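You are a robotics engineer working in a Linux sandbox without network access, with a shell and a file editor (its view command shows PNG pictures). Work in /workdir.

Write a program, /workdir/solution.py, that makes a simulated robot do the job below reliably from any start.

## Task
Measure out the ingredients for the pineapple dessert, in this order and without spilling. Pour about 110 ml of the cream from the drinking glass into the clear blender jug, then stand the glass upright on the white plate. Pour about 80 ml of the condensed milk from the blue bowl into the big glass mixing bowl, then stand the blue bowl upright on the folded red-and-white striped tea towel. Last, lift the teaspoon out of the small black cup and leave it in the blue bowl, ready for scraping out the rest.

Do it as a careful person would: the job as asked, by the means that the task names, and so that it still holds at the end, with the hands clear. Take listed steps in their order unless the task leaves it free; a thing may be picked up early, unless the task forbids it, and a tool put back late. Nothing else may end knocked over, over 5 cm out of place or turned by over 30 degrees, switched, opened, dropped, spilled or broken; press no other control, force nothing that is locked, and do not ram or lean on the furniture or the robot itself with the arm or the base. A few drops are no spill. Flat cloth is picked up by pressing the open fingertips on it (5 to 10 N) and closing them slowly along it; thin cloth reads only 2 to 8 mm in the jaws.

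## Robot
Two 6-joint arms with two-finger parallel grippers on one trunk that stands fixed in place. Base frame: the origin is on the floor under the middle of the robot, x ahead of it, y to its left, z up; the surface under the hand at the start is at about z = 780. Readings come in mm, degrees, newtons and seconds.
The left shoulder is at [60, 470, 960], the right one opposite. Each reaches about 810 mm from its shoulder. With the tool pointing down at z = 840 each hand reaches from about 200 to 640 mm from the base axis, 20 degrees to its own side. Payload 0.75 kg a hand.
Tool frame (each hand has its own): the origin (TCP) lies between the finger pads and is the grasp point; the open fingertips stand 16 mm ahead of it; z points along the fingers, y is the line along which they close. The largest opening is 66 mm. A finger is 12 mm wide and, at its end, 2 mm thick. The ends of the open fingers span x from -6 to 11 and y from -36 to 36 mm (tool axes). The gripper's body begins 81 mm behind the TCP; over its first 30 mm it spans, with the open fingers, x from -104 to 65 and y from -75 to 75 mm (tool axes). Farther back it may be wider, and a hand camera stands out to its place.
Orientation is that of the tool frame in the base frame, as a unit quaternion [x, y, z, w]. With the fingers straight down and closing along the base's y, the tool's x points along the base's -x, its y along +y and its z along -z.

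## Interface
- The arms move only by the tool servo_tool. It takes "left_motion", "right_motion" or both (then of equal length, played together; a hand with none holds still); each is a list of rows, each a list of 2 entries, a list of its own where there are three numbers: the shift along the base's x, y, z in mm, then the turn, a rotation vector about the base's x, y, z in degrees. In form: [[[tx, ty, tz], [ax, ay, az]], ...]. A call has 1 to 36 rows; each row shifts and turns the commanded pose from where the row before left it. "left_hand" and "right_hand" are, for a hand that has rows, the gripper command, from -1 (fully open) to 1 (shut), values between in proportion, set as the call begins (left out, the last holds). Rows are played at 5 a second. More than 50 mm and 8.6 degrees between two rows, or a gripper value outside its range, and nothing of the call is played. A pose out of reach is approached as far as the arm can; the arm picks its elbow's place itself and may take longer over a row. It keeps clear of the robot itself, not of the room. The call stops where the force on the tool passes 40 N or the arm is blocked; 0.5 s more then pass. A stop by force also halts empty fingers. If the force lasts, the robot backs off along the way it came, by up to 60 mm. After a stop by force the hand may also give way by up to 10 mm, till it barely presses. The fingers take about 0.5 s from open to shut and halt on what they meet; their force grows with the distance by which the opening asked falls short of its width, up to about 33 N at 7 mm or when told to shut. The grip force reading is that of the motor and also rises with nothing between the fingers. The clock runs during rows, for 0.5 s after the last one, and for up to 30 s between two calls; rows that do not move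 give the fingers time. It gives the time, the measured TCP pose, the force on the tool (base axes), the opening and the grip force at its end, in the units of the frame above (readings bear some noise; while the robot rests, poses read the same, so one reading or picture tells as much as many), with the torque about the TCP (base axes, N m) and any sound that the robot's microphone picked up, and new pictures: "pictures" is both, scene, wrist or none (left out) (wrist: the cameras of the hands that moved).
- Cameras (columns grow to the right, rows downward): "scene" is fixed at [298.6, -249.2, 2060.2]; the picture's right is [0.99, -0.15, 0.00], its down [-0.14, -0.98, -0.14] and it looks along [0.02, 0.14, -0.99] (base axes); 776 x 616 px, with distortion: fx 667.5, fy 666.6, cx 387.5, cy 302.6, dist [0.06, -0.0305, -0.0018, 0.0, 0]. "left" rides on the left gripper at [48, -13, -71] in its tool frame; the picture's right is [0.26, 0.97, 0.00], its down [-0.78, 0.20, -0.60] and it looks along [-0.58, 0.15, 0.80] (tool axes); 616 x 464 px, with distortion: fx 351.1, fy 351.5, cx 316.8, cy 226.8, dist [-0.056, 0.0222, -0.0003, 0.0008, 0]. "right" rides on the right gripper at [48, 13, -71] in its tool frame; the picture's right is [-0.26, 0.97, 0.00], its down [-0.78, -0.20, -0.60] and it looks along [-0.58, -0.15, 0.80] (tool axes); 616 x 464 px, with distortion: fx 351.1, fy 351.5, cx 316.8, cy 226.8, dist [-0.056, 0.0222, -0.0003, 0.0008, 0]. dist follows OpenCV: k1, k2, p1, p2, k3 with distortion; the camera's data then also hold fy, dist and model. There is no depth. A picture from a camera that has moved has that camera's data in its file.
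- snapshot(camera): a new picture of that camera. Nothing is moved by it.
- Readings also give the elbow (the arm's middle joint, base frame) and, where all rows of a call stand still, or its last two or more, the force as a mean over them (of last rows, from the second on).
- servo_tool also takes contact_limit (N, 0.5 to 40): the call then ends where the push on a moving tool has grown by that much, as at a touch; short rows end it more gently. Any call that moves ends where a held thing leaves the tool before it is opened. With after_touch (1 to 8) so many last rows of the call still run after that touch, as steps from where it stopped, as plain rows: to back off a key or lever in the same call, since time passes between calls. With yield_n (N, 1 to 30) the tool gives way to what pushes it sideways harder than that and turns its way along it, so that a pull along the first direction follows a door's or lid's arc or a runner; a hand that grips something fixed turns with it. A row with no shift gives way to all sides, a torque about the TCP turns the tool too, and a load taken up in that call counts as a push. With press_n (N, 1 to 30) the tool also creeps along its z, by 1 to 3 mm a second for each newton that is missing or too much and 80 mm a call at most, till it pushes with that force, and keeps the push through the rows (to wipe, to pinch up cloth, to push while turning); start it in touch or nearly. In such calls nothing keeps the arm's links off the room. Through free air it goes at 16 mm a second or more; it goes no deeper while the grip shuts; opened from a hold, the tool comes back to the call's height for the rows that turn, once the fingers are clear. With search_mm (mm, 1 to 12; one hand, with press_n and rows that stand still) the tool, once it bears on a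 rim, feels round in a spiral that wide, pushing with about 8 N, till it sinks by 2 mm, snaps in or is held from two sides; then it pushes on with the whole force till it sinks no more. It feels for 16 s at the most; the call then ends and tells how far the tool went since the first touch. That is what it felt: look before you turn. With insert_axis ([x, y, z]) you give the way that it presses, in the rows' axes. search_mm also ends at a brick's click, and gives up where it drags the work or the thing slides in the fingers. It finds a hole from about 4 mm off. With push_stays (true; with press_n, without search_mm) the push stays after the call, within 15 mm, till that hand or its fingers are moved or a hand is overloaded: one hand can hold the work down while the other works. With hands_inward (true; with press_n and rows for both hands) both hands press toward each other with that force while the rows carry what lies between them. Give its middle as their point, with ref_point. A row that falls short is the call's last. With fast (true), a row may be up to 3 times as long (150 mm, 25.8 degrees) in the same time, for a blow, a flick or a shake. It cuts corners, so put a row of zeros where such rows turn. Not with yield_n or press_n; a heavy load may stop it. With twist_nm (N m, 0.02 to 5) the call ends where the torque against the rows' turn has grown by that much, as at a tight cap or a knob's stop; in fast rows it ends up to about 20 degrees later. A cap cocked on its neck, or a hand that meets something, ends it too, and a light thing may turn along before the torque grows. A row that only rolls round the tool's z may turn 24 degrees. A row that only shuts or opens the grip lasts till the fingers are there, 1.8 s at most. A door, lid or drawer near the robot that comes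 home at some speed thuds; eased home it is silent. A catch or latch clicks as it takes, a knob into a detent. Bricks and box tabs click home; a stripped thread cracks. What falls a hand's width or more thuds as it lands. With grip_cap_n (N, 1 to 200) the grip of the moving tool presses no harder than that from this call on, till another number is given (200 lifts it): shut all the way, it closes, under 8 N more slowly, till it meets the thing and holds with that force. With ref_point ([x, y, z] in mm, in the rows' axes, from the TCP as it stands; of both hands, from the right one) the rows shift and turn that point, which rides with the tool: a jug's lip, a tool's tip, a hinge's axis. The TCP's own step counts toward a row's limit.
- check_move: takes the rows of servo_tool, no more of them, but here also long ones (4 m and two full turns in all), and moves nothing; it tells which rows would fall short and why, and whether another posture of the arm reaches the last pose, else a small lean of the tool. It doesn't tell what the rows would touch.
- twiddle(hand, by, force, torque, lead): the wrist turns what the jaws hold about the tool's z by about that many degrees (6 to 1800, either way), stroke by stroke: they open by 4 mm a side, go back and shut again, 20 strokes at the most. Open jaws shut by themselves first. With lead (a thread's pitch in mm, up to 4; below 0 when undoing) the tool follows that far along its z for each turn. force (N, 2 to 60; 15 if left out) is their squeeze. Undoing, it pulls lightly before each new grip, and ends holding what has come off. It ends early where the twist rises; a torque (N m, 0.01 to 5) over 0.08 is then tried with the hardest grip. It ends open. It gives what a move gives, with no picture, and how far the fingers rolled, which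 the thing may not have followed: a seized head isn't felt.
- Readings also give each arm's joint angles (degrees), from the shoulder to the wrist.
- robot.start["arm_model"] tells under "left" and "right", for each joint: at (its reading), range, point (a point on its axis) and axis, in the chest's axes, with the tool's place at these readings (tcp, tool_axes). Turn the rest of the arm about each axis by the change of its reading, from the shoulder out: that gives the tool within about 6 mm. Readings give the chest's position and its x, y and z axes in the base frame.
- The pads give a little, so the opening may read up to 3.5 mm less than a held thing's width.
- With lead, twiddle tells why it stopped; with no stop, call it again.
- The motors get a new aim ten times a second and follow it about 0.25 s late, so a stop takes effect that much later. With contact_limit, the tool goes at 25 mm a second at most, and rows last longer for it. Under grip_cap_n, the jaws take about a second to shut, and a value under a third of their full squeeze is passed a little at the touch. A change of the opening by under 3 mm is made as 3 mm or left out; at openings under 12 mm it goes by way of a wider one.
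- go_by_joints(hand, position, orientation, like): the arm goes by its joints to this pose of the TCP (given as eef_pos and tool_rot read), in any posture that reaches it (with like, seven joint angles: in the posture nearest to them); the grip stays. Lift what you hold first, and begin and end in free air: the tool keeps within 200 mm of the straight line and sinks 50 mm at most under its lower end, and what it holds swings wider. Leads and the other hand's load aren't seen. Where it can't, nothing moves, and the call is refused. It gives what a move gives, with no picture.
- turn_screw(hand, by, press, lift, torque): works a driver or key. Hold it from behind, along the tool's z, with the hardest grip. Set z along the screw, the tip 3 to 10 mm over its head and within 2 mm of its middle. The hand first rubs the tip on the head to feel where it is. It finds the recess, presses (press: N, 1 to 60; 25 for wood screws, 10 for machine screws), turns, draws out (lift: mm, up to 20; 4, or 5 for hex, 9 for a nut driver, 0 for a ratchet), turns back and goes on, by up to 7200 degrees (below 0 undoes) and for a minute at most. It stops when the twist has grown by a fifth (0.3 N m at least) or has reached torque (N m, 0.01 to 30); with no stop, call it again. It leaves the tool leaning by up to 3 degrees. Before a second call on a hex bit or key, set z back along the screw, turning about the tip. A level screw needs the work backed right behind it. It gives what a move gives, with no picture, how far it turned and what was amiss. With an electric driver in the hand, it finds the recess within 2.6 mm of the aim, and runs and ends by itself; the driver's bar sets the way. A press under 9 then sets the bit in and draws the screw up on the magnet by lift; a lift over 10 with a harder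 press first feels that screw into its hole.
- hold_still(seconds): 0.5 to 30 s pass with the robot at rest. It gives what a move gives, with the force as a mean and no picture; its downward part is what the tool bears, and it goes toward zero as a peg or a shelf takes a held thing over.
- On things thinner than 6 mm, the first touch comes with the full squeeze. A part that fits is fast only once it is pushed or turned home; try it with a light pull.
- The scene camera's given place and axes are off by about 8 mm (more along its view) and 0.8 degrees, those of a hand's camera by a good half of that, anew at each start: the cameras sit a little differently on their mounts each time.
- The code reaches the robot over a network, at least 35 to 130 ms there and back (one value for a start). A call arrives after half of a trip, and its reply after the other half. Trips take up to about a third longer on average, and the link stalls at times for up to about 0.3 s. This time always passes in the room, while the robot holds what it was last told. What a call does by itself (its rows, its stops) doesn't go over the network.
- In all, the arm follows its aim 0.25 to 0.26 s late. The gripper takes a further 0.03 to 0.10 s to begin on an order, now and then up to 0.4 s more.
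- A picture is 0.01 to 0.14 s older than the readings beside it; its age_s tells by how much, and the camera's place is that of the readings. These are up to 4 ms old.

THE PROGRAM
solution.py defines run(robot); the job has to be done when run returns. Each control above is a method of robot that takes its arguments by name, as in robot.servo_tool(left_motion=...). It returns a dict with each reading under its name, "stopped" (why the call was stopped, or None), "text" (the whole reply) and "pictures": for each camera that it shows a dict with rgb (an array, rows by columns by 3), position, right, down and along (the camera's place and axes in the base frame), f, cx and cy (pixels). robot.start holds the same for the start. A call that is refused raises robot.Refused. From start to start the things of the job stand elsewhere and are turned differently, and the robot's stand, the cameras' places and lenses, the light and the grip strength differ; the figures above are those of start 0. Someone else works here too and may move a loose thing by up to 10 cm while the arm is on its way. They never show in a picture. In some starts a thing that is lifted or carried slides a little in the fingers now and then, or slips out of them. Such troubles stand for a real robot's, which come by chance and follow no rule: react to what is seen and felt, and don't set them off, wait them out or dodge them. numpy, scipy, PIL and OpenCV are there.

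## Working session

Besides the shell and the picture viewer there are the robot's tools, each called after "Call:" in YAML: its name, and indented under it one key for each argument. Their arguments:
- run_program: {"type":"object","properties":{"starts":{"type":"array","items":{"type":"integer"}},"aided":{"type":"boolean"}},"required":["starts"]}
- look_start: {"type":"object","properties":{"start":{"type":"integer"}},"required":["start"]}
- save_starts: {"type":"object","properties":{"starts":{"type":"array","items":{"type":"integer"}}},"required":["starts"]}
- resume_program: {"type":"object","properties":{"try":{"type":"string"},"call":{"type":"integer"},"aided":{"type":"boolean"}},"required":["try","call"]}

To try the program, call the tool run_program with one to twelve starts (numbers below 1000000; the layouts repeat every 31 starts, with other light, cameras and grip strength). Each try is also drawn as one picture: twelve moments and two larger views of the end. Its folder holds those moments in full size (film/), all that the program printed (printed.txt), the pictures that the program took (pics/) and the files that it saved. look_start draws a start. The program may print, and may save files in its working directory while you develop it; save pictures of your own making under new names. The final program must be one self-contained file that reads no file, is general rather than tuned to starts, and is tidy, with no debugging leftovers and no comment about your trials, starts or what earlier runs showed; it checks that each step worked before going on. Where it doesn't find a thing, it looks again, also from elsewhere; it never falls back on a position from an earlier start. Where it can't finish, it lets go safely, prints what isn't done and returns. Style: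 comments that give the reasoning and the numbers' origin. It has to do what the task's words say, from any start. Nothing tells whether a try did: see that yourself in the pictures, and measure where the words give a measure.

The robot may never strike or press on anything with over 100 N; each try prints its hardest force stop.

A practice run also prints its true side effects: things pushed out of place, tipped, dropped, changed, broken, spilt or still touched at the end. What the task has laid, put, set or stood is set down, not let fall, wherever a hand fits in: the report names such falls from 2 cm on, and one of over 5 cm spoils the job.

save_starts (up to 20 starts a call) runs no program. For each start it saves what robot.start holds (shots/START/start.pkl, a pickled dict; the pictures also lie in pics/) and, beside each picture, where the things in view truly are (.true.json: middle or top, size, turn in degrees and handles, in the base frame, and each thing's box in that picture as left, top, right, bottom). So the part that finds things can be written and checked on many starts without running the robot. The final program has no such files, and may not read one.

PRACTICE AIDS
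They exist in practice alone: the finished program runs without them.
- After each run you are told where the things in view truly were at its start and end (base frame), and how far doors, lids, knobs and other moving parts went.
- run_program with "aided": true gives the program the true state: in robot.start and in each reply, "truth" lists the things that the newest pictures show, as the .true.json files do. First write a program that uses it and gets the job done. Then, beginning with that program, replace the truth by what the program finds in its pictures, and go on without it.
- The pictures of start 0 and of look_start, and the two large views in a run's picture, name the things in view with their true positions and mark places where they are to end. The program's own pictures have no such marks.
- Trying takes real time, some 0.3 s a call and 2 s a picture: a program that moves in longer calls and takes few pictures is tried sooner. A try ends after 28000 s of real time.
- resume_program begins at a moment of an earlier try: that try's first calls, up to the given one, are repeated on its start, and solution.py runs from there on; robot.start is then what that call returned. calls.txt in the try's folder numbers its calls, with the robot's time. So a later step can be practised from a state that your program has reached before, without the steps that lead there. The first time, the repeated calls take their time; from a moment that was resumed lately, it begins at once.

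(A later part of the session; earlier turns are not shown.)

Call:
run_program:
  starts: [82,81,70,72]
  aided: true

```text
start 82: the program ran to its end; ended at 317 s after 99 calls; force stops 0; side effects: cream glass is still touched; picture: runs/025_start82/film.png
truly, at the start (base frame, mm): drinking glass middle [559.0, -351.0, 826.0], turned 142.0 degrees; blender jug middle [430.0, -60.0, 891.0], turned -90.0 degrees; side plate middle [304.0, -392.0, 790.0], turned 126.0 degrees; blue bowl middle [460.0, 110.0, 811.0], turned -90.0 degrees; glass mixing bowl middle [449.0, 336.0, 830.0], turned -174.0 degrees; folded tea towel middle [290.0, 100.0, 788.0], turned -90.0 degrees; teaspoon middle [592.0, 124.0, 834.0], turned -75.0 degrees; filler cap middle [320.0, 700.0, 801.0], turned -90.0 degrees; blender lid middle [320.0, 700.0, 792.0], turned -90.0 degrees
truly, at the end (base frame, mm): drinking glass middle [363.0, -41.0, 1091.0], turned 147.0 degrees; blender jug middle [430.0, -60.0, 891.0], turned -90.0 degrees; side plate middle [304.0, -392.0, 790.0], turned 126.0 degrees; blue bowl middle [460.0, 110.0, 811.0], turned -90.0 degrees; glass mixing bowl middle [449.0, 336.0, 830.0], turned -174.0 degrees; folded tea towel middle [290.0, 100.0, 788.0], turned -90.0 degrees; teaspoon middle [592.0, 124.0, 834.0], turned -75.0 degrees; filler cap middle [320.0, 700.0, 801.0], turned -90.0 degrees; blender lid middle [320.0, 700.0, 792.0], turned -90.0 degrees; blender speed dial middle [607.0, -91.0, 857.0], turned to 0.0 degrees (shut 0.0, open 135.0); kitchen scale tare button middle [504.0, 715.0, 799.0], slid to -0.0 (shut 0.0, open 2.0); whisk middle [610.0, 635.0, 807.0], turned 2.0 degrees; small black cup middle [598.0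, 95.0, 808.0], turned -90.0 degrees
truly, parts that move: kitchen scale tare button slides from 0 (shut) to 2 (open) mm: -0 at the start, -0 to -0 on the way, -0 at the end; blender speed dial turns from 0 (shut) to 135 (open) degrees: 0 at the start, 0 to 0 on the way, 0 at the end; jug safety pin slides from 0 (shut) to 5 (open) mm: -0 at the start, -0 to -0 on the way, -0 at the end
#39 held p [ 4.  35.7 -7.8] ax [ 27.    2.2 -50.5] lev 35.65 up [ 32.9   0.5 -46.9] share 0.83 0.78 181.56 24.22
#51 held p [ 4.  35.8 -7.4] ax [ 26.5   2.7 -50.7] lev 35.67 up [ 28.2   2.6 -49.8] share 0.73 0.77 181.48 24.23
#52 before 110.00 lead -4.50
#69 held p [ 5.4 35.6 -7.4] ax [ 23.5   0.5 -52.2] lev 54.13 up [ 27.2   3.4 -50.3] share 0.70 0.91 109.04 23.90
#72 held p [-0.8 32.8  5. ] ax [ 25.7   4.9 -51. ] lev 31.72 up [ 25.1   2.  -51.5] share 0.16 0.40 197.52 12.30
#76 held p [ 5.5 35.6 -7.4] ax [ 23.3   0.4 -52.3] lev 53.63 up [ 27.4   3.2 -50.2] share 0.63 1.00 110.94 23.80
#76 stage 65.51 poured 72.96 short 37.04 lead -8.56
#77 before 37.04 lead -8.56
#97 held p [ 6.4 35.5 -7.4] ax [ 21.   -0.8 -53.3] lev 63.09 up [ 24.6   1.2 -51.7] share 0.60 0.95 75.25 23.59
#100 held p [ 6.3 35.5 -7.2] ax [ 20.9  -0.7 -53.4] lev 62.90 up [ 24.1   1.2 -52. ] share 0.60 0.97 75.97 23.43
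#100 stage 71.62 poured 33.79 short 3.25 lead -8.25
Traceback (most recent call last):
  File "solution.py", line 1658, in run
    try: _run(_Proxy(robot))
         ~~~~^^^^^^^^^^^^^^^
  File "solution.py", line 1619, in run
    steps[0][0].run()
    ~~~~~~~~~~~~~~~^^
  File "solution.py", line 1443, in run
    self.stand()
    ~~~~~~~~~~^^
  File "solution.py", line 1712, in stand
    def stand(s): raise SystemError('enough')
                  ^^^^^^^^^^^^^^^^^^^^^^^^^^^
SystemError: enough

start 81: the program ran to its end; ended at 263 s after 81 calls; force stops 0; side effects: cream glass is still touched; picture: runs/025_start81/film.png
truly, at the start (base frame, mm): drinking glass middle [556.0, -378.0, 826.0], turned 120.0 degrees; blender jug middle [368.0, -121.0, 891.0], turned -165.0 degrees; side plate middle [290.0, -365.0, 790.0], turned 18.0 degrees; blue bowl middle [460.0, 110.0, 811.0], turned -90.0 degrees; glass mixing bowl middle [460.0, 310.0, 830.0], turned -90.0 degrees; folded tea towel middle [290.0, 100.0, 788.0], turned -90.0 degrees; teaspoon middle [592.0, 124.0, 834.0], turned -75.0 degrees; filler cap middle [320.0, 700.0, 801.0], turned -90.0 degrees; blender lid middle [320.0, 700.0, 792.0], turned -90.0 degrees
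truly, at the end (base frame, mm): drinking glass middle [276.0, -103.0, 1092.0], turned 133.0 degrees; blender jug middle [368.0, -121.0, 891.0], turned -165.0 degrees; side plate middle [290.0, -365.0, 790.0], turned 18.0 degrees; blue bowl middle [460.0, 110.0, 811.0], turned -90.0 degrees; glass mixing bowl middle [460.0, 310.0, 830.0], turned -90.0 degrees; folded tea towel middle [290.0, 100.0, 788.0], turned -90.0 degrees; teaspoon middle [592.0, 124.0, 834.0], turned -75.0 degrees; filler cap middle [320.0, 700.0, 801.0], turned -90.0 degrees; blender lid middle [320.0, 700.0, 792.0], turned -90.0 degrees; kitchen scale tare button middle [504.0, 715.0, 799.0], slid to -0.0 (shut 0.0, open 2.0); whisk middle [610.0, 635.0, 807.0], turned 2.0 degrees
truly, parts that move: kitchen scale tare button slides from 0 (shut) to 2 (open) mm: -0 at the start, -0 to -0 on the way, -0 at the end; blender speed dial turns from 0 (shut) to 135 (open) degrees: 0 at the start, 0 to 0 on the way, 0 at the end; jug safety pin slides from 0 (shut) to 5 (open) mm: -0 at the start, -0 to -0 on the way, -0 at the end; pulse button slides from 0 (shut) to 3 (open) mm: -0 at the start, -0 to -0 on the way, -0 at the end
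#28 held p [ 2.9 35.6 -7.7] ax [ 29.3   4.5 -49. ] lev 42.71 up [ 32.5   0.5 -47.2] share 0.83 0.56 153.39 24.59
#37 held p [ 2.3 36.1 -6.6] ax [ 28.4   6.3 -49.3] lev 42.82 up [ 29.4   4.6 -49. ] share 0.89 0.56 152.97 24.54
#38 before 110.00 lead -4.50
#56 held p [ 4.5 35.9 -6.7] ax [ 25.5   3.1 -51.2] lev 60.31 up [ 29.1   6.4 -48.9] share 0.69 0.60 85.64 24.30
#59 held p [ 4.5 35.9 -6.7] ax [ 25.2   3.1 -51.3] lev 61.81 up [ 28.3   6.2 -49.5] share 0.77 0.61 80.05 24.24
#59 stage 72.30 poured 71.12 short 38.88 lead -9.90
#60 before 38.88 lead -9.90
#79 held p [ 4.7 36.1 -6.1] ax [ 23.8   2.6 -52. ] lev 79.39 up [ 24.7   3.5 -51.6] share 0.76 0.61 16.18 23.63
#82 held p [ 4.7 36.1 -6. ] ax [ 23.8   2.6 -52.1] lev 79.36 up [ 24.6   3.5 -51.6] share 0.69 0.74 16.28 23.60
#82 stage 79.37 poured 63.87 short -24.99 lead -0.86
Traceback (most recent call last):
  File "solution.py", line 1658, in run
    try: _run(_Proxy(robot))
         ~~~~^^^^^^^^^^^^^^^
  File "solution.py", line 1619, in run
    steps[0][0].run()
    ~~~~~~~~~~~~~~~^^
  File "solution.py", line 1443, in run
    self.stand()
    ~~~~~~~~~~^^
  File "solution.py", line 1712, in stand
    def stand(s): raise SystemError('enough')
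                  ^^^^^^^^^^^^^^^^^^^^^^^^^^^
SystemError: enough

start 70: the program ran to its end; ended at 697 s after 182 calls; force stops 0; side effects: cream glass is still touched; picture: runs/025_start70/film.png
truly, at the start (base frame, mm): drinking glass middle [512.0, -357.0, 826.0], turned 7.0 degrees; blender jug middle [430.0, -110.0, 891.0], turned -90.0 degrees; side plate middle [297.0, -461.0, 790.0], turned 4.0 degrees; blue bowl middle [460.0, 60.0, 811.0], turned -90.0 degrees; glass mixing bowl middle [460.0, 260.0, 830.0], turned -90.0 degrees; folded tea towel middle [290.0, 50.0, 788.0], turned -90.0 degrees; teaspoon middle [592.0, 74.0, 834.0], turned -75.0 degrees; filler cap middle [320.0, 650.0, 801.0], turned -90.0 degrees; blender lid middle [320.0, 650.0, 792.0], turned -90.0 degrees
truly, at the end (base frame, mm): drinking glass middle [383.0, -151.0, 1091.0], turned 6.0 degrees; blender jug middle [430.0, -110.0, 891.0], turned -90.0 degrees; side plate middle [297.0, -461.0, 790.0], turned 4.0 degrees; blue bowl middle [460.0, 60.0, 811.0], turned -90.0 degrees; glass mixing bowl middle [460.0, 260.0, 830.0], turned -90.0 degrees; folded tea towel middle [290.0, 50.0, 788.0], turned -90.0 degrees; teaspoon middle [592.0, 74.0, 834.0], turned -75.0 degrees; filler cap middle [320.0, 650.0, 801.0], turned -90.0 degrees; blender lid middle [320.0, 650.0, 792.0], turned -90.0 degrees; blender speed dial middle [607.0, -141.0, 857.0], turned to 0.0 degrees (shut 0.0, open 135.0); kitchen scale tare button middle [504.0, 665.0, 799.0], slid to -0.0 (shut 0.0, open 2.0); whisk middle [610.0, 585.0, 807.0], turned 2.0 degrees; jug safety pin middle [733.0, -141.0, 919.0], slid to -0.0 (shut 0.0, open 5.0); blender base middle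 [695.0, -141.0, 857.0], turned -90.0 degrees
truly, parts that move: kitchen scale tare button slides from 0 (shut) to 2 (open) mm: -0 at the start, -0 to -0 on the way, -0 at the end; blender speed dial turns from 0 (shut) to 135 (open) degrees: 0 at the start, 0 to 0 on the way, 0 at the end; jug safety pin slides from 0 (shut) to 5 (open) mm: -0 at the start, -0 to -0 on the way, -0 at the end
 poured 80.98 short 29.02 lead -6.94
#68 before 29.02 lead -6.94
#86 held p [ 4.  36.5 -4.3] ax [ 24.6   2.4 -51.7] lev 58.86 up [ 27.6   3.  -50.1] share 0.59 0.57 91.09 21.52
#89 held p [ 4.  36.6 -4.3] ax [ 24.7   2.5 -51.6] lev 58.54 up [ 27.4   3.3 -50.2] share 0.72 0.54 92.30 21.59
#93 held p [ 4.  36.6 -4.2] ax [ 24.6   2.5 -51.7] lev 58.43 up [ 27.7   2.7 -50.1] share 0.75 0.63 92.71 21.55
#93 stage 70.61 poured 6.24 short 22.77 lead -10.37
#94 before 22.77 lead -10.00
#112 held p [ 5.4 36.1 -1.9] ax [ 22.4   1.6 -52.7] lev 59.28 up [ 25.8   2.7 -51.1] share 0.40 0.53 89.52 19.55
#115 held p [ 5.5 36.1 -1.9] ax [ 22.4   1.6 -52.7] lev 59.30 up [ 25.5   2.8 -51.2] share 0.51 0.51 89.43 19.68
#119 held p [ 4.7 36.9 -3.4] ax [ 21.3   2.5 -53.1] lev 59.66 up [ 24.7   2.9 -51.6] share 0.53 0.56 88.09 21.38
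#123 held p [ 4.7 37.  -3.5] ax [ 21.    2.8 -53.2] lev 59.19 up [ 25.3   2.2 -51.4] share 0.58 0.47 89.85 21.63
#123 stage 73.81 poured 2.99 short 19.78 lead -13.00
#124 before 19.78 lead -10.00
#142 held p [ 7.  35.8 -2.9] ax [ 20.5  -0.7 -53.5] lev 61.69 up [ 22.7   2.8 -52.5] share 0.47 0.54 80.50 19.71
#145 held p [ 6.8 36.  -2.5] ax [ 20.5   0.  -53.5] lev 61.58 up [ 21.6   2.8 -53. ] share 0.51 0.54 80.91 19.75
#149 held p [ 6.6 36.  -2.4] ax [ 20.5   0.2 -53.5] lev 61.63 up [ 22.6   3.1 -52.6] share 0.56 0.65 80.72 19.74
#153 held p [ 6.3 35.5 -4. ] ax [ 19.8   0.  -53.8] lev 62.79 up [ 22.    2.9 -52.8] share 0.53 0.65 76.36 20.99
#153 stage 74.36 poured 11.73 short 8.05 lead -11.22
#154 before 8.05 lead -10.00
#172 held p [ 2.  33.7  3.6] ax [ 17.6  -4.1 -54.4] lev 60.52 up [ 20.8   0.3 -53.4] share 0.20 0.60 84.87 9.94
#175 held p [ 6.4 34.5 -0.5] ax [ 20.   -2.9 -53.6] lev 64.58 up [ 20.1   0.7 -53.6] share 0.33 0.57 69.74 15.96
#179 held p [ 6.7 36.3 -4.3] ax [ 19.2  -1.1 -54. ] lev 67.63 up [ 20.2   0.9 -53.6] share 0.58 0.65 58.52 20.66
#183 held p [ 7.4 35.6 -3.1] ax [ 20.   -1.6 -53.7] lev 67.21 up [ 20.9   0.2 -53.3] share 0.54 0.70 60.06 19.49
#183 stage 74.92 poured 17.85 short -9.79 lead -7.97
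Traceback (most recent call last):
  File "solution.py", line 1658, in run
    try: _run(_Proxy(robot))
         ~~~~^^^^^^^^^^^^^^^
  File "solution.py", line 1619, in run
    steps[0][0].run()
    ~~~~~~~~~~~~~~~^^
  File "solution.py", line 1443, in run
    self.stand()
    ~~~~~~~~~~^^
  File "solution.py", line 1712, in stand
    def stand(s): raise SystemError('enough')
                  ^^^^^^^^^^^^^^^^^^^^^^^^^^^
SystemError: enough

start 72: the program ran to its end; ended at 275 s after 92 calls; force stops 0; side effects: cream glass is still touched; picture: runs/025_start72/film.png
truly, at the start (base frame, mm): drinking glass middle [607.0, -330.0, 826.0], turned -32.0 degrees; blender jug middle [430.0, -60.0, 891.0], turned -90.0 degrees; side plate middle [370.0, -393.0, 790.0], turned 41.0 degrees; blue bowl middle [460.0, 110.0, 811.0], turned -90.0 degrees; glass mixing bowl middle [460.0, 310.0, 830.0], turned -90.0 degrees; folded tea towel middle [290.0, 100.0, 788.0], turned -90.0 degrees; teaspoon middle [592.0, 124.0, 834.0], turned -75.0 degrees; filler cap middle [320.0, 700.0, 801.0], turned -90.0 degrees; blender lid middle [320.0, 700.0, 792.0], turned -90.0 degrees
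truly, at the end (base frame, mm): drinking glass middle [358.0, -51.0, 1090.0], turned -23.0 degrees; blender jug middle [430.0, -60.0, 891.0], turned -90.0 degrees; side plate middle [370.0, -393.0, 790.0], turned 41.0 degrees; blue bowl middle [460.0, 110.0, 811.0], turned -90.0 degrees; glass mixing bowl middle [460.0, 310.0, 830.0], turned -90.0 degrees; folded tea towel middle [290.0, 100.0, 788.0], turned -90.0 degrees; teaspoon middle [592.0, 124.0, 834.0], turned -75.0 degrees; filler cap middle [320.0, 700.0, 801.0], turned -90.0 degrees; blender lid middle [320.0, 700.0, 792.0], turned -90.0 degrees; blender speed dial middle [607.0, -91.0, 857.0], turned to 0.0 degrees (shut 0.0, open 135.0); whisk middle [610.0, 635.0, 807.0], turned 2.0 degrees; small black cup middle [598.0, 95.0, 808.0], turned -90.0 degrees
truly, parts that move: blender speed dial turns from 0 (shut) to 135 (open) degrees: 0 at the start, 0 to 0 on the way, 0 at the end
#32 held p [ 3.6 35.5 -7. ] ax [ 29.8   3.1 -48.8] lev 43.24 up [ 32.6   0.4 -47.1] share 0.91 0.66 151.31 23.41
#45 held p [ 4.  35.8 -6.6] ax [ 29.2   3.1 -49.2] lev 43.13 up [ 29.5   3.7 -49. ] share 0.84 0.71 151.72 23.40
#46 before 110.00 lead -4.50
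#64 held p [ 4.4 35.7 -6.8] ax [ 28.6   2.3 -49.6] lev 68.13 up [ 29.2   3.8 -49.2] share 0.89 0.98 56.69 23.35
#67 held p [ 4.3 35.7 -6.7] ax [ 28.4   2.3 -49.7] lev 68.32 up [ 29.4   3.3 -49.1] share 0.85 0.92 55.96 23.27
#67 stage 72.33 poured 95.99 short 14.01 lead -4.79
#68 before 14.01 lead -4.79
#90 held p [ 4.4 35.7 -6.6] ax [ 27.9   2.1 -50. ] lev 72.26 up [ 28.6   3.1 -49.6] share 0.83 0.96 41.66 23.17
#93 held p [ 4.4 35.8 -6.5] ax [ 27.8   2.2 -50. ] lev 72.15 up [ 28.9   2.5 -49.4] share 0.74 0.94 42.06 23.18
#93 stage 75.25 poured 14.31 short -0.30 lead -4.26
Traceback (most recent call last):
  File "solution.py", line 1658, in run
    try: _run(_Proxy(robot))
         ~~~~^^^^^^^^^^^^^^^
  File "solution.py", line 1619, in run
    steps[0][0].run()
    ~~~~~~~~~~~~~~~^^
  File "solution.py", line 1443, in run
    self.stand()
    ~~~~~~~~~~^^
  File "solution.py", line 1712, in stand
    def stand(s): raise SystemError('enough')
                  ^^^^^^^^^^^^^^^^^^^^^^^^^^^
SystemError: enough
```

```bash
cd /workdir; ls; ls dev; wc -l dev/final.py; cat dev/build2.sh; sed -n 1,330p dev/final.py
```

```text
dev
pics
runs
shots
solution.py
start0
a.txt
b.txt
base0.py
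base1.py
bowl1.py
br.sh
build.sh
build2.sh
c1.jpg
c2.jpg
c3.jpg
cal.py
cal2.py
cams.py
crop.jpg
crop.py
dn.py
eye.py
f2.py
feas.py
feas2.py
feas3.py
feas4.py
feas5.py
feas6.py
fin
final.py
fing.py
geo.py
hooks.py
hs.py
hv.py
hz.py
ids.sh
kin.py
lay.py
m0.jpg
m12.jpg
m24.jpg
mont.py
mt.py
mt2.py
mt3.py
mt4.py
mt5.py
old
prof.py
pv.py
r0.txt
r_1_0.txt
r_1_4.txt
r_2_4.txt
r_3_5.txt
reg.pkl
reg.py
reg.txt
reg2.py
reg_old.txt
replay.py
rv.py
s.jpg
s2.jpg
s3.jpg
sc1.pkl
sc1.py
sc2.py
sc3.py
sc4.py
sheet.py
simview.py
sl.py
sp2.py
sp3.py
sp4.py
spsh.pkl
src
sv.py
t1.py
t10.py
t11.py
t12.py
t13.py
t14.py
t15.py
t16.py
t17.py
t18.py
t19.py
t2.py
t20.py
t21.py
t22.py
t23.py
t24.py
t25.py
t26.py
t27.py
t3.py
t4.py
t5.py
t6.py
t7.py
t8.py
t9.py
tr.py
tr.sh
util.py
v.py
vis0.py
x_cal.py
x_spoon1.py
x_tilt.py
z2.py
zoom.py
1627 dev/final.py
#!/bin/bash
cd /workdir/dev; cat final.py src/z_dbg.py hooks.py > ../solution.py; python3 -c "import ast;ast.parse(open('../solution.py').read())"
"""Pours the cream and the condensed milk, stands both vessels in their places and lays the teaspoon in the blue bowl.

The fixed camera finds the things. The joints are soft and the readings off by a centimetre or two, so a hand's own
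camera then guides its fingers. An amount is poured in stages and measured by the level of what stays in the vessel.

Units are mm, degrees, newtons, seconds and ml. A pose is a 4 x 4 matrix, in the base frame unless said otherwise.
The robot's measures come from its description and its arm_model. The things' sizes, heights and colours are measured
on the things themselves; where they stand is always taken from the pictures.
"""

import copy
from contextlib import suppress
from dataclasses import dataclass
from itertools import product

import cv2
import numpy as np
from numpy.linalg import inv, norm
from scipy import ndimage
from scipy.spatial.transform import Rotation

X, Y, Z = np.eye(3)
DEG = 180 / np.pi
AROUND = np.arange(120) * 2 * np.pi / 120  # angles round a circle, in radians
TABLE = 780.0  # height of the worktop
WIDE, HALF_OPEN = 66, 33  # openings of the jaws
ATTEMPTS = 8  # at each of the three steps: room for several slips and a thing that is moved


class Trouble(Exception):
    """A step did not work out."""


class Dropped(Trouble):
    """What the hand held has left the fingers."""


class Unseen(Trouble):
    """A picture does not show what it should."""


# ---------------------------------------------------------------------------------------------------------------------
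# Poses
# ---------------------------------------------------------------------------------------------------------------------


def pose(p=(0, 0, 0), R=np.eye(3)):
    T = np.eye(4)
    T[:3, :3], T[:3, 3] = R, p
    return T


def turn(axis, degrees=1.0):
    """A turn about a unit axis or, without degrees, by a rotation vector."""
    return pose(R=cv2.Rodrigues(np.multiply(axis, degrees / DEG))[0])


def apply(T, points):
    return np.asarray(points, float) @ T[:3, :3].T + T[:3, 3]


def unit(v):
    return v / max(norm(v), 1e-9)


def angle(a, b):
    return np.arctan2(norm(np.cross(a, b)), np.dot(a, b)) * DEG


def turn_onto(a, b):
    """The least turn that takes direction a to direction b."""
    return turn(unit(np.cross(a, b)), angle(a, b))


def heading(degrees):
    return turn(Z, degrees)[:3, 0]


def raised(T, height):
    return pose(height * Z) @ T


def upright(place, yaw):
    return pose(place) @ turn(Z, yaw)


def yaw_of(T):
    return np.arctan2(T[1, 0], T[0, 0]) * DEG


def step_between(A, B):
    """Shift and rotation vector from pose A to pose B, as a row of servo_tool gives them."""
    return B[:3, 3] - A[:3, 3], Rotation.from_matrix((B @ inv(A))[:3, :3]).as_rotvec(degrees=True)


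def stepped(T, shift, rotation):
    return pose(T[:3, 3] + shift, (turn(rotation) @ T)[:3, :3])


def eased(n):
    """n fractions up to 1 that begin and end slowly; the largest step is pi / 2 times the mean one."""
    return (1 - np.cos(np.arange(1, n + 1) * np.pi / n)) / 2


def line(A, B, pace):
    """Poses from A to B; at most pace mm and pace / 5 degrees from one to the next."""
    shift, rotation = step_between(A, B)
    n = int(np.pi / 2 * max(norm(shift), 5 * norm(rotation)) / pace) + 1
    return [stepped(A, shift * s, rotation * s) for s in eased(n)]


def ring(radius, z=0.0, a=AROUND):
    return np.stack(np.broadcast_arrays(radius * np.cos(a), radius * np.sin(a), z), -1)


# ---------------------------------------------------------------------------------------------------------------------
# The arms' reach and bulk. The robot keeps clear of itself but not of the room, so ways are checked here.
# ---------------------------------------------------------------------------------------------------------------------

SHOULDERS = {"left": np.array([60, 470, 960]), "right": np.array([60, -470, 960])}
# The upper arm runs 300 mm along and 60 mm across, which gives its length and its crank. WRIST is from wrist to TCP.
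UPPER, CRANK, FORE, WRIST = 305.9, 11.31, 300.0, 200.0
# The joints' ranges, narrowed at elbow and wrist: stretched straight, these could flip to another posture.
JOINT_LOW = np.array([-175, -104, 33, -175, 15, -175])
JOINT_HIGH = np.array([175, 70, 178, 175, 126, 175])


def joints(side, T):
    """The six joint angles that put the tool at T, with the elbow up."""
    wrist = T[:3, 3] - WRIST * T[:3, 2] - SHOULDERS[side]
    d = np.clip(norm(wrist), 50, UPPER + FORE - 0.01)
    base, rise = np.arctan2([wrist[1], wrist[2]], [wrist[0], norm(wrist[:2])]) * DEG
    a, b = (
        np.arccos((near**2 + d**2 - far**2) / (2 * near * d)) * DEG  # the triangle's angles at shoulder and wrist
        for near, far in ((UPPER, FORE), (FORE, UPPER))
    )
    x, y, z = ((turn(Z, base) @ turn(Y, b - rise))[:3, :3].T @ T[:3, :3]).T  # the tool's axes in the forearm's
    last_three = np.array([np.arctan2(z[1], -z[2]), np.arccos(np.clip(z[0], -1, 1)), np.arctan2(y[0], -x[0])]) * DEG
    return np.r_[base, 90 - rise - a - CRANK, a + b + CRANK, last_three]


def elbow_at(side, q):
    return SHOULDERS[side] + UPPER * (turn(Z, q[0]) @ turn(Y, q[1] + CRANK))[:3, 2]


def tool_at(side, q):
    forearm = turn(Z, q[0]) @ turn(Y, q[1] + q[2] - 90)
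    z, y, x = (forearm @ turn(X, q[3]) @ turn(Y, q[4]) @ turn(X, q[5]))[:3, :3].T
    return pose(elbow_at(side, q) + FORE * forearm[:3, 0] + WRIST * z, np.column_stack([-x, y, z]))


def swing(side, A, B):
    """Poses from A to B with all joints turning evenly, by 6 degrees in all and about 25 mm a step."""
    a, b = joints(side, A), joints(side, B)
    n = int(max(np.abs(b - a).sum() / 6, norm(B[:3, 3] - A[:3, 3]) / 25)) + 1
    return [tool_at(side, a + (b - a) * (i + 1) / n) for i in range(n)]


def hand_balls(width):
    """Balls (x, y, z, radius) in the tool frame that cover the gripper as its description gives it."""
    finger = ((2, 10, 7), (7, -12, 14), (16, -45, 26))  # y from the pad, z, radius
    fingers = [(0, s * (width / 2 + y), z, r) for s in (1, -1) for y, z, r in finger]
    rail = [(0, y, -103, 30) for y in (-52, -25, 0, 25, 52)]
    body = [(-48, 0, -108, 30), (-82, 0, -108, 30), (48, 0, -88, 22), (0, 0, -150, 40), (0, 0, -200, 42)]
    return np.array(fingers + rail + body)


def clearance(side, poses, obstacles, width, load=None):
    """The least gap between hand, forearm or load and the obstacles, which are upright cylinders."""
    balls = hand_balls(width)
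    if load is not None:
        balls = np.vstack([balls, np.column_stack([load, np.zeros(len(load))])])
    forearms = [np.linspace(apply(T, -WRIST * Z), elbow_at(side, joints(side, T)), 4)[1:] for T in poses]
    points = np.vstack([apply(T, balls[:, :3]) for T in poses] + forearms)
    radii = np.r_[np.tile(balls[:, 3], len(poses)), [45] * 3 * len(poses)]  # the links are up to 90 mm thick
    x, y, radius, foot, top = np.array(obstacles, float).T[..., None]
    beside = np.maximum(np.hypot(points[:, 0] - x, points[:, 1] - y) - radius, 0)
    above = np.maximum(np.maximum(points[:, 2] - top, foot - points[:, 2]), 0)
    return (np.hypot(beside, above) - radii).min()


def joint_room(side, poses):
    """The least distance of any joint from its limits; negative if the wrist would flip between two poses."""
    q = np.array([joints(side, T) for T in poses])
    if np.abs(np.diff(q, axis=0)).max(initial=0) > 150:
        return -100
    return np.minimum(q - JOINT_LOW, JOINT_HIGH - q).min()


def merit(side, poses, obstacles, width, load=None):
    """The margin of these poses in mm: the tighter of clearance and joint room counts, and the other breaks ties.

    40 mm is twice the readings' error, so more than that gains nothing.
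    """
    clear, room = clearance(side, poses, obstacles, width, load), joint_room(side, poses)
    return min(clear, 1.5 * room, 40) + 0.1 * min(clear, 45) + 0.1 * min(room, 35)


def best_of(options, merit_of, purpose):
    """The option with the most margin, which has to be a few mm at least."""
    score, option = max(((merit_of(option), option) for option in options), key=lambda pair: pair[0])
    if score < 3:
        raise Trouble(f"no free way to {purpose}")
    return option


# ---------------------------------------------------------------------------------------------------------------------
# Pictures
# ---------------------------------------------------------------------------------------------------------------------


class Camera:
    """A picture with the pose T that it was taken from. Hidden pixels are NaN."""

    def __init__(self, picture):
        self.rgb = picture["rgb"].astype(np.float32)
        axes = np.column_stack([picture[k] for k in ("right", "down", "along")])
        self.T = pose(picture["position"], Rotation.from_matrix(axes).as_matrix())
        self.f = np.array([picture["f"], picture.get("fy", picture["f"])])
        self.centre = np.array([picture["cx"], picture["cy"]])
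        self.dist = picture.get("dist", np.zeros(5))

    def placed(self, T):
        other = copy.copy(self)
        other.T = T
        return other

    def seen_from(self, frame):
        """The same camera, for points that are given in this frame."""
        return self.placed(inv(frame) @ self.T)

    def project(self, points):
        """The pixels of these points, by OpenCV's lens model."""
        c = (points - self.T[:3, 3]) @ self.T[:3, :3]
        x, y = (np.clip(c[..., i] / np.maximum(c[..., 2], 1), -2, 2) for i in (0, 1))
        k1, k2, p1, p2, k3 = self.dist
        r2 = x * x + y * y
        g = 1 + r2 * (k1 + r2 * (k2 + r2 * k3))
        u = x * g + 2 * p1 * x * y + p2 * (r2 + 2 * x * x)
        v = y * g + 2 * p2 * x * y + p1 * (r2 + 2 * y * y)
        return np.stack([u, v], -1) * self.f + self.centre

    def across(self, points, ahead):
        """The pixels of a curve's points and its normals there; ahead are points a little farther along it."""
        uv = self.project(points)
        d = self.project(ahead) - uv
        return uv, np.stack([d[..., 1], -d[..., 0]], -1) / (norm(d, axis=-1, keepdims=True) + 1e-9)

    def colours(self, uv):
        return cv2.remap(self.rgb, uv.astype(np.float32), None, cv2.INTER_LINEAR, borderValue=(np.nan,) * 3)

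    def shades(self, points):
        """Lightness, blueness and redness at these points, indexed by LIGHT, BLUE and RED.

        They are logarithms, so that exposure and colour cast cancel in a difference; the 8 damps the grain in black.
        """
        rgb = self.colours(self.project(points))
        r, g, b = np.moveaxis(np.log(rgb + 8), -1, 0)
        return np.log(rgb.mean(-1) + 8), b - r, r - g

    def hide(self, outlines):
        """Blank out the hulls of these sets of pixels, and 3 pixels of blur round them."""
        mask = np.zeros(self.rgb.shape[:2], np.uint8)
        for uv in outlines:
            cv2.fillConvexPoly(mask, cv2.convexHull(uv.astype(np.int32)), 1)
        self.rgb = np.where(cv2.dilate(mask, np.ones((7, 7)))[..., None], np.float32("nan"), self.rgb)


LIGHT, BLUE, RED = range(3)


def find_edges(camera, uv, normals, span, mix):
    """The strongest edge within span pixels along each normal, and its strength in grey levels a pixel.

    An edge is a fall in this mix of red, green and blue or, without a mix, any change of colour.
    """
    t = np.arange(-span - 3, span + 3.1, 0.25)
    profile = camera.colours(uv[:, None] + normals[:, None] * t[:, None])
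    slope = 4 * ndimage.gaussian_filter1d(profile, 4, axis=1, order=1, truncate=2.5)  # 4 samples to the pixel
    response = np.nan_to_num(norm(slope, axis=2) if mix is None else -slope @ mix, nan=-1e3)
    near = np.flatnonzero(np.abs(t) <= span)
    best = near[response[:, near].argmax(1)]
    a, b, c = (response[np.arange(len(uv)), best + k] for k in (-1, 0, 1))
    peak = (b > a) & (b >= c) & (np.minimum(a, c) > -1e3)
    at = t[best] + peak * 0.125 * (a - c) / np.minimum(a - 2 * b + c, -1e-6)  # top of the parabola through the three
    return uv + normals * at[:, None], peak * b


def solve(misfit, x, outlier, rounds=4):
    """Gauss-Newton steps from x; errors larger than outlier count less and less."""
    for _ in range(rounds):
        errors = misfit(x)
        J = np.column_stack([(misfit(x + d) - errors) / 0.01 for d in 0.01 * np.eye(len(x))])
        weighted = J.T / (1 + (errors / outlier) ** 2)
        x = x - np.linalg.solve(weighted @ J, weighted @ errors)
    return x


# The corners of a finger's outline as the hand's camera sees it, in the tool's axes with y counted from the pad.
FINGER = np.array([[14.0, 12.5, -11.6], [8.6, 0.2, 15.8], [-1.4, -0.2, 14.9], [-14.6, 3.4, -21.6]])


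def on_fingers(points, width):
    """These points on each of the two fingers, running the same way round both."""
    return [((points + [0, width / 2, 0]) * [1, s, 1])[::s] for s in (1, -1)]


def finger_outlines(camera, width):
    """Sets of pixels whose hulls cover the fingers: the wedges, and the round roots down to the picture's edge."""
    wedge = np.vstack([FINGER, 2 * FINGER[0] - FINGER[1], 1.8 * FINGER[3] - 0.8 * FINGER[2]])
    root = np.vstack([ring(28, y, AROUND[::5])[:, [0, 2, 1]] + [-2, 0, -51] for y in (11, 28)])
    roots = [camera.project(P) for P in on_fingers(root, width)]
    return [camera.project(P) for P in on_fingers(wedge, width)] + [np.vstack([uv, uv + [0, 500]]) for uv in roots]


def fit_mount(side, camera, width):
    """The pose of a hand's camera in the tool frame, from where it sees its own fingers.

    It sits some mm off the place that the description gives, which matters when the fingers go astride a wall.
    """
    s = 1 if side == "right" else -1
    axes = [[-0.256 * s, -0.7757, -0.577], [0.9667, -0.2053 * s, -0.1526 * s], [0, -0.5967, 0.8024]]
    nominal = pose((48, 12.7 * s, -71.5), Rotation.from_matrix(axes).as_matrix())
    edges = [(a, b, n) for c in on_fingers(FINGER, width) for a, b, n in zip(c, c[1:], (14, 4, 14))]
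    points = np.vstack([np.linspace(a, b, n + 2)[1:-1] for a, b, n in edges])
    ahead = points + np.vstack([np.tile((b - a) / 100, (n, 1)) for a, b, n in edges])

    def mounted(x):
        return camera.placed(pose(x[:3]) @ nominal @ turn(x[3:]))
```

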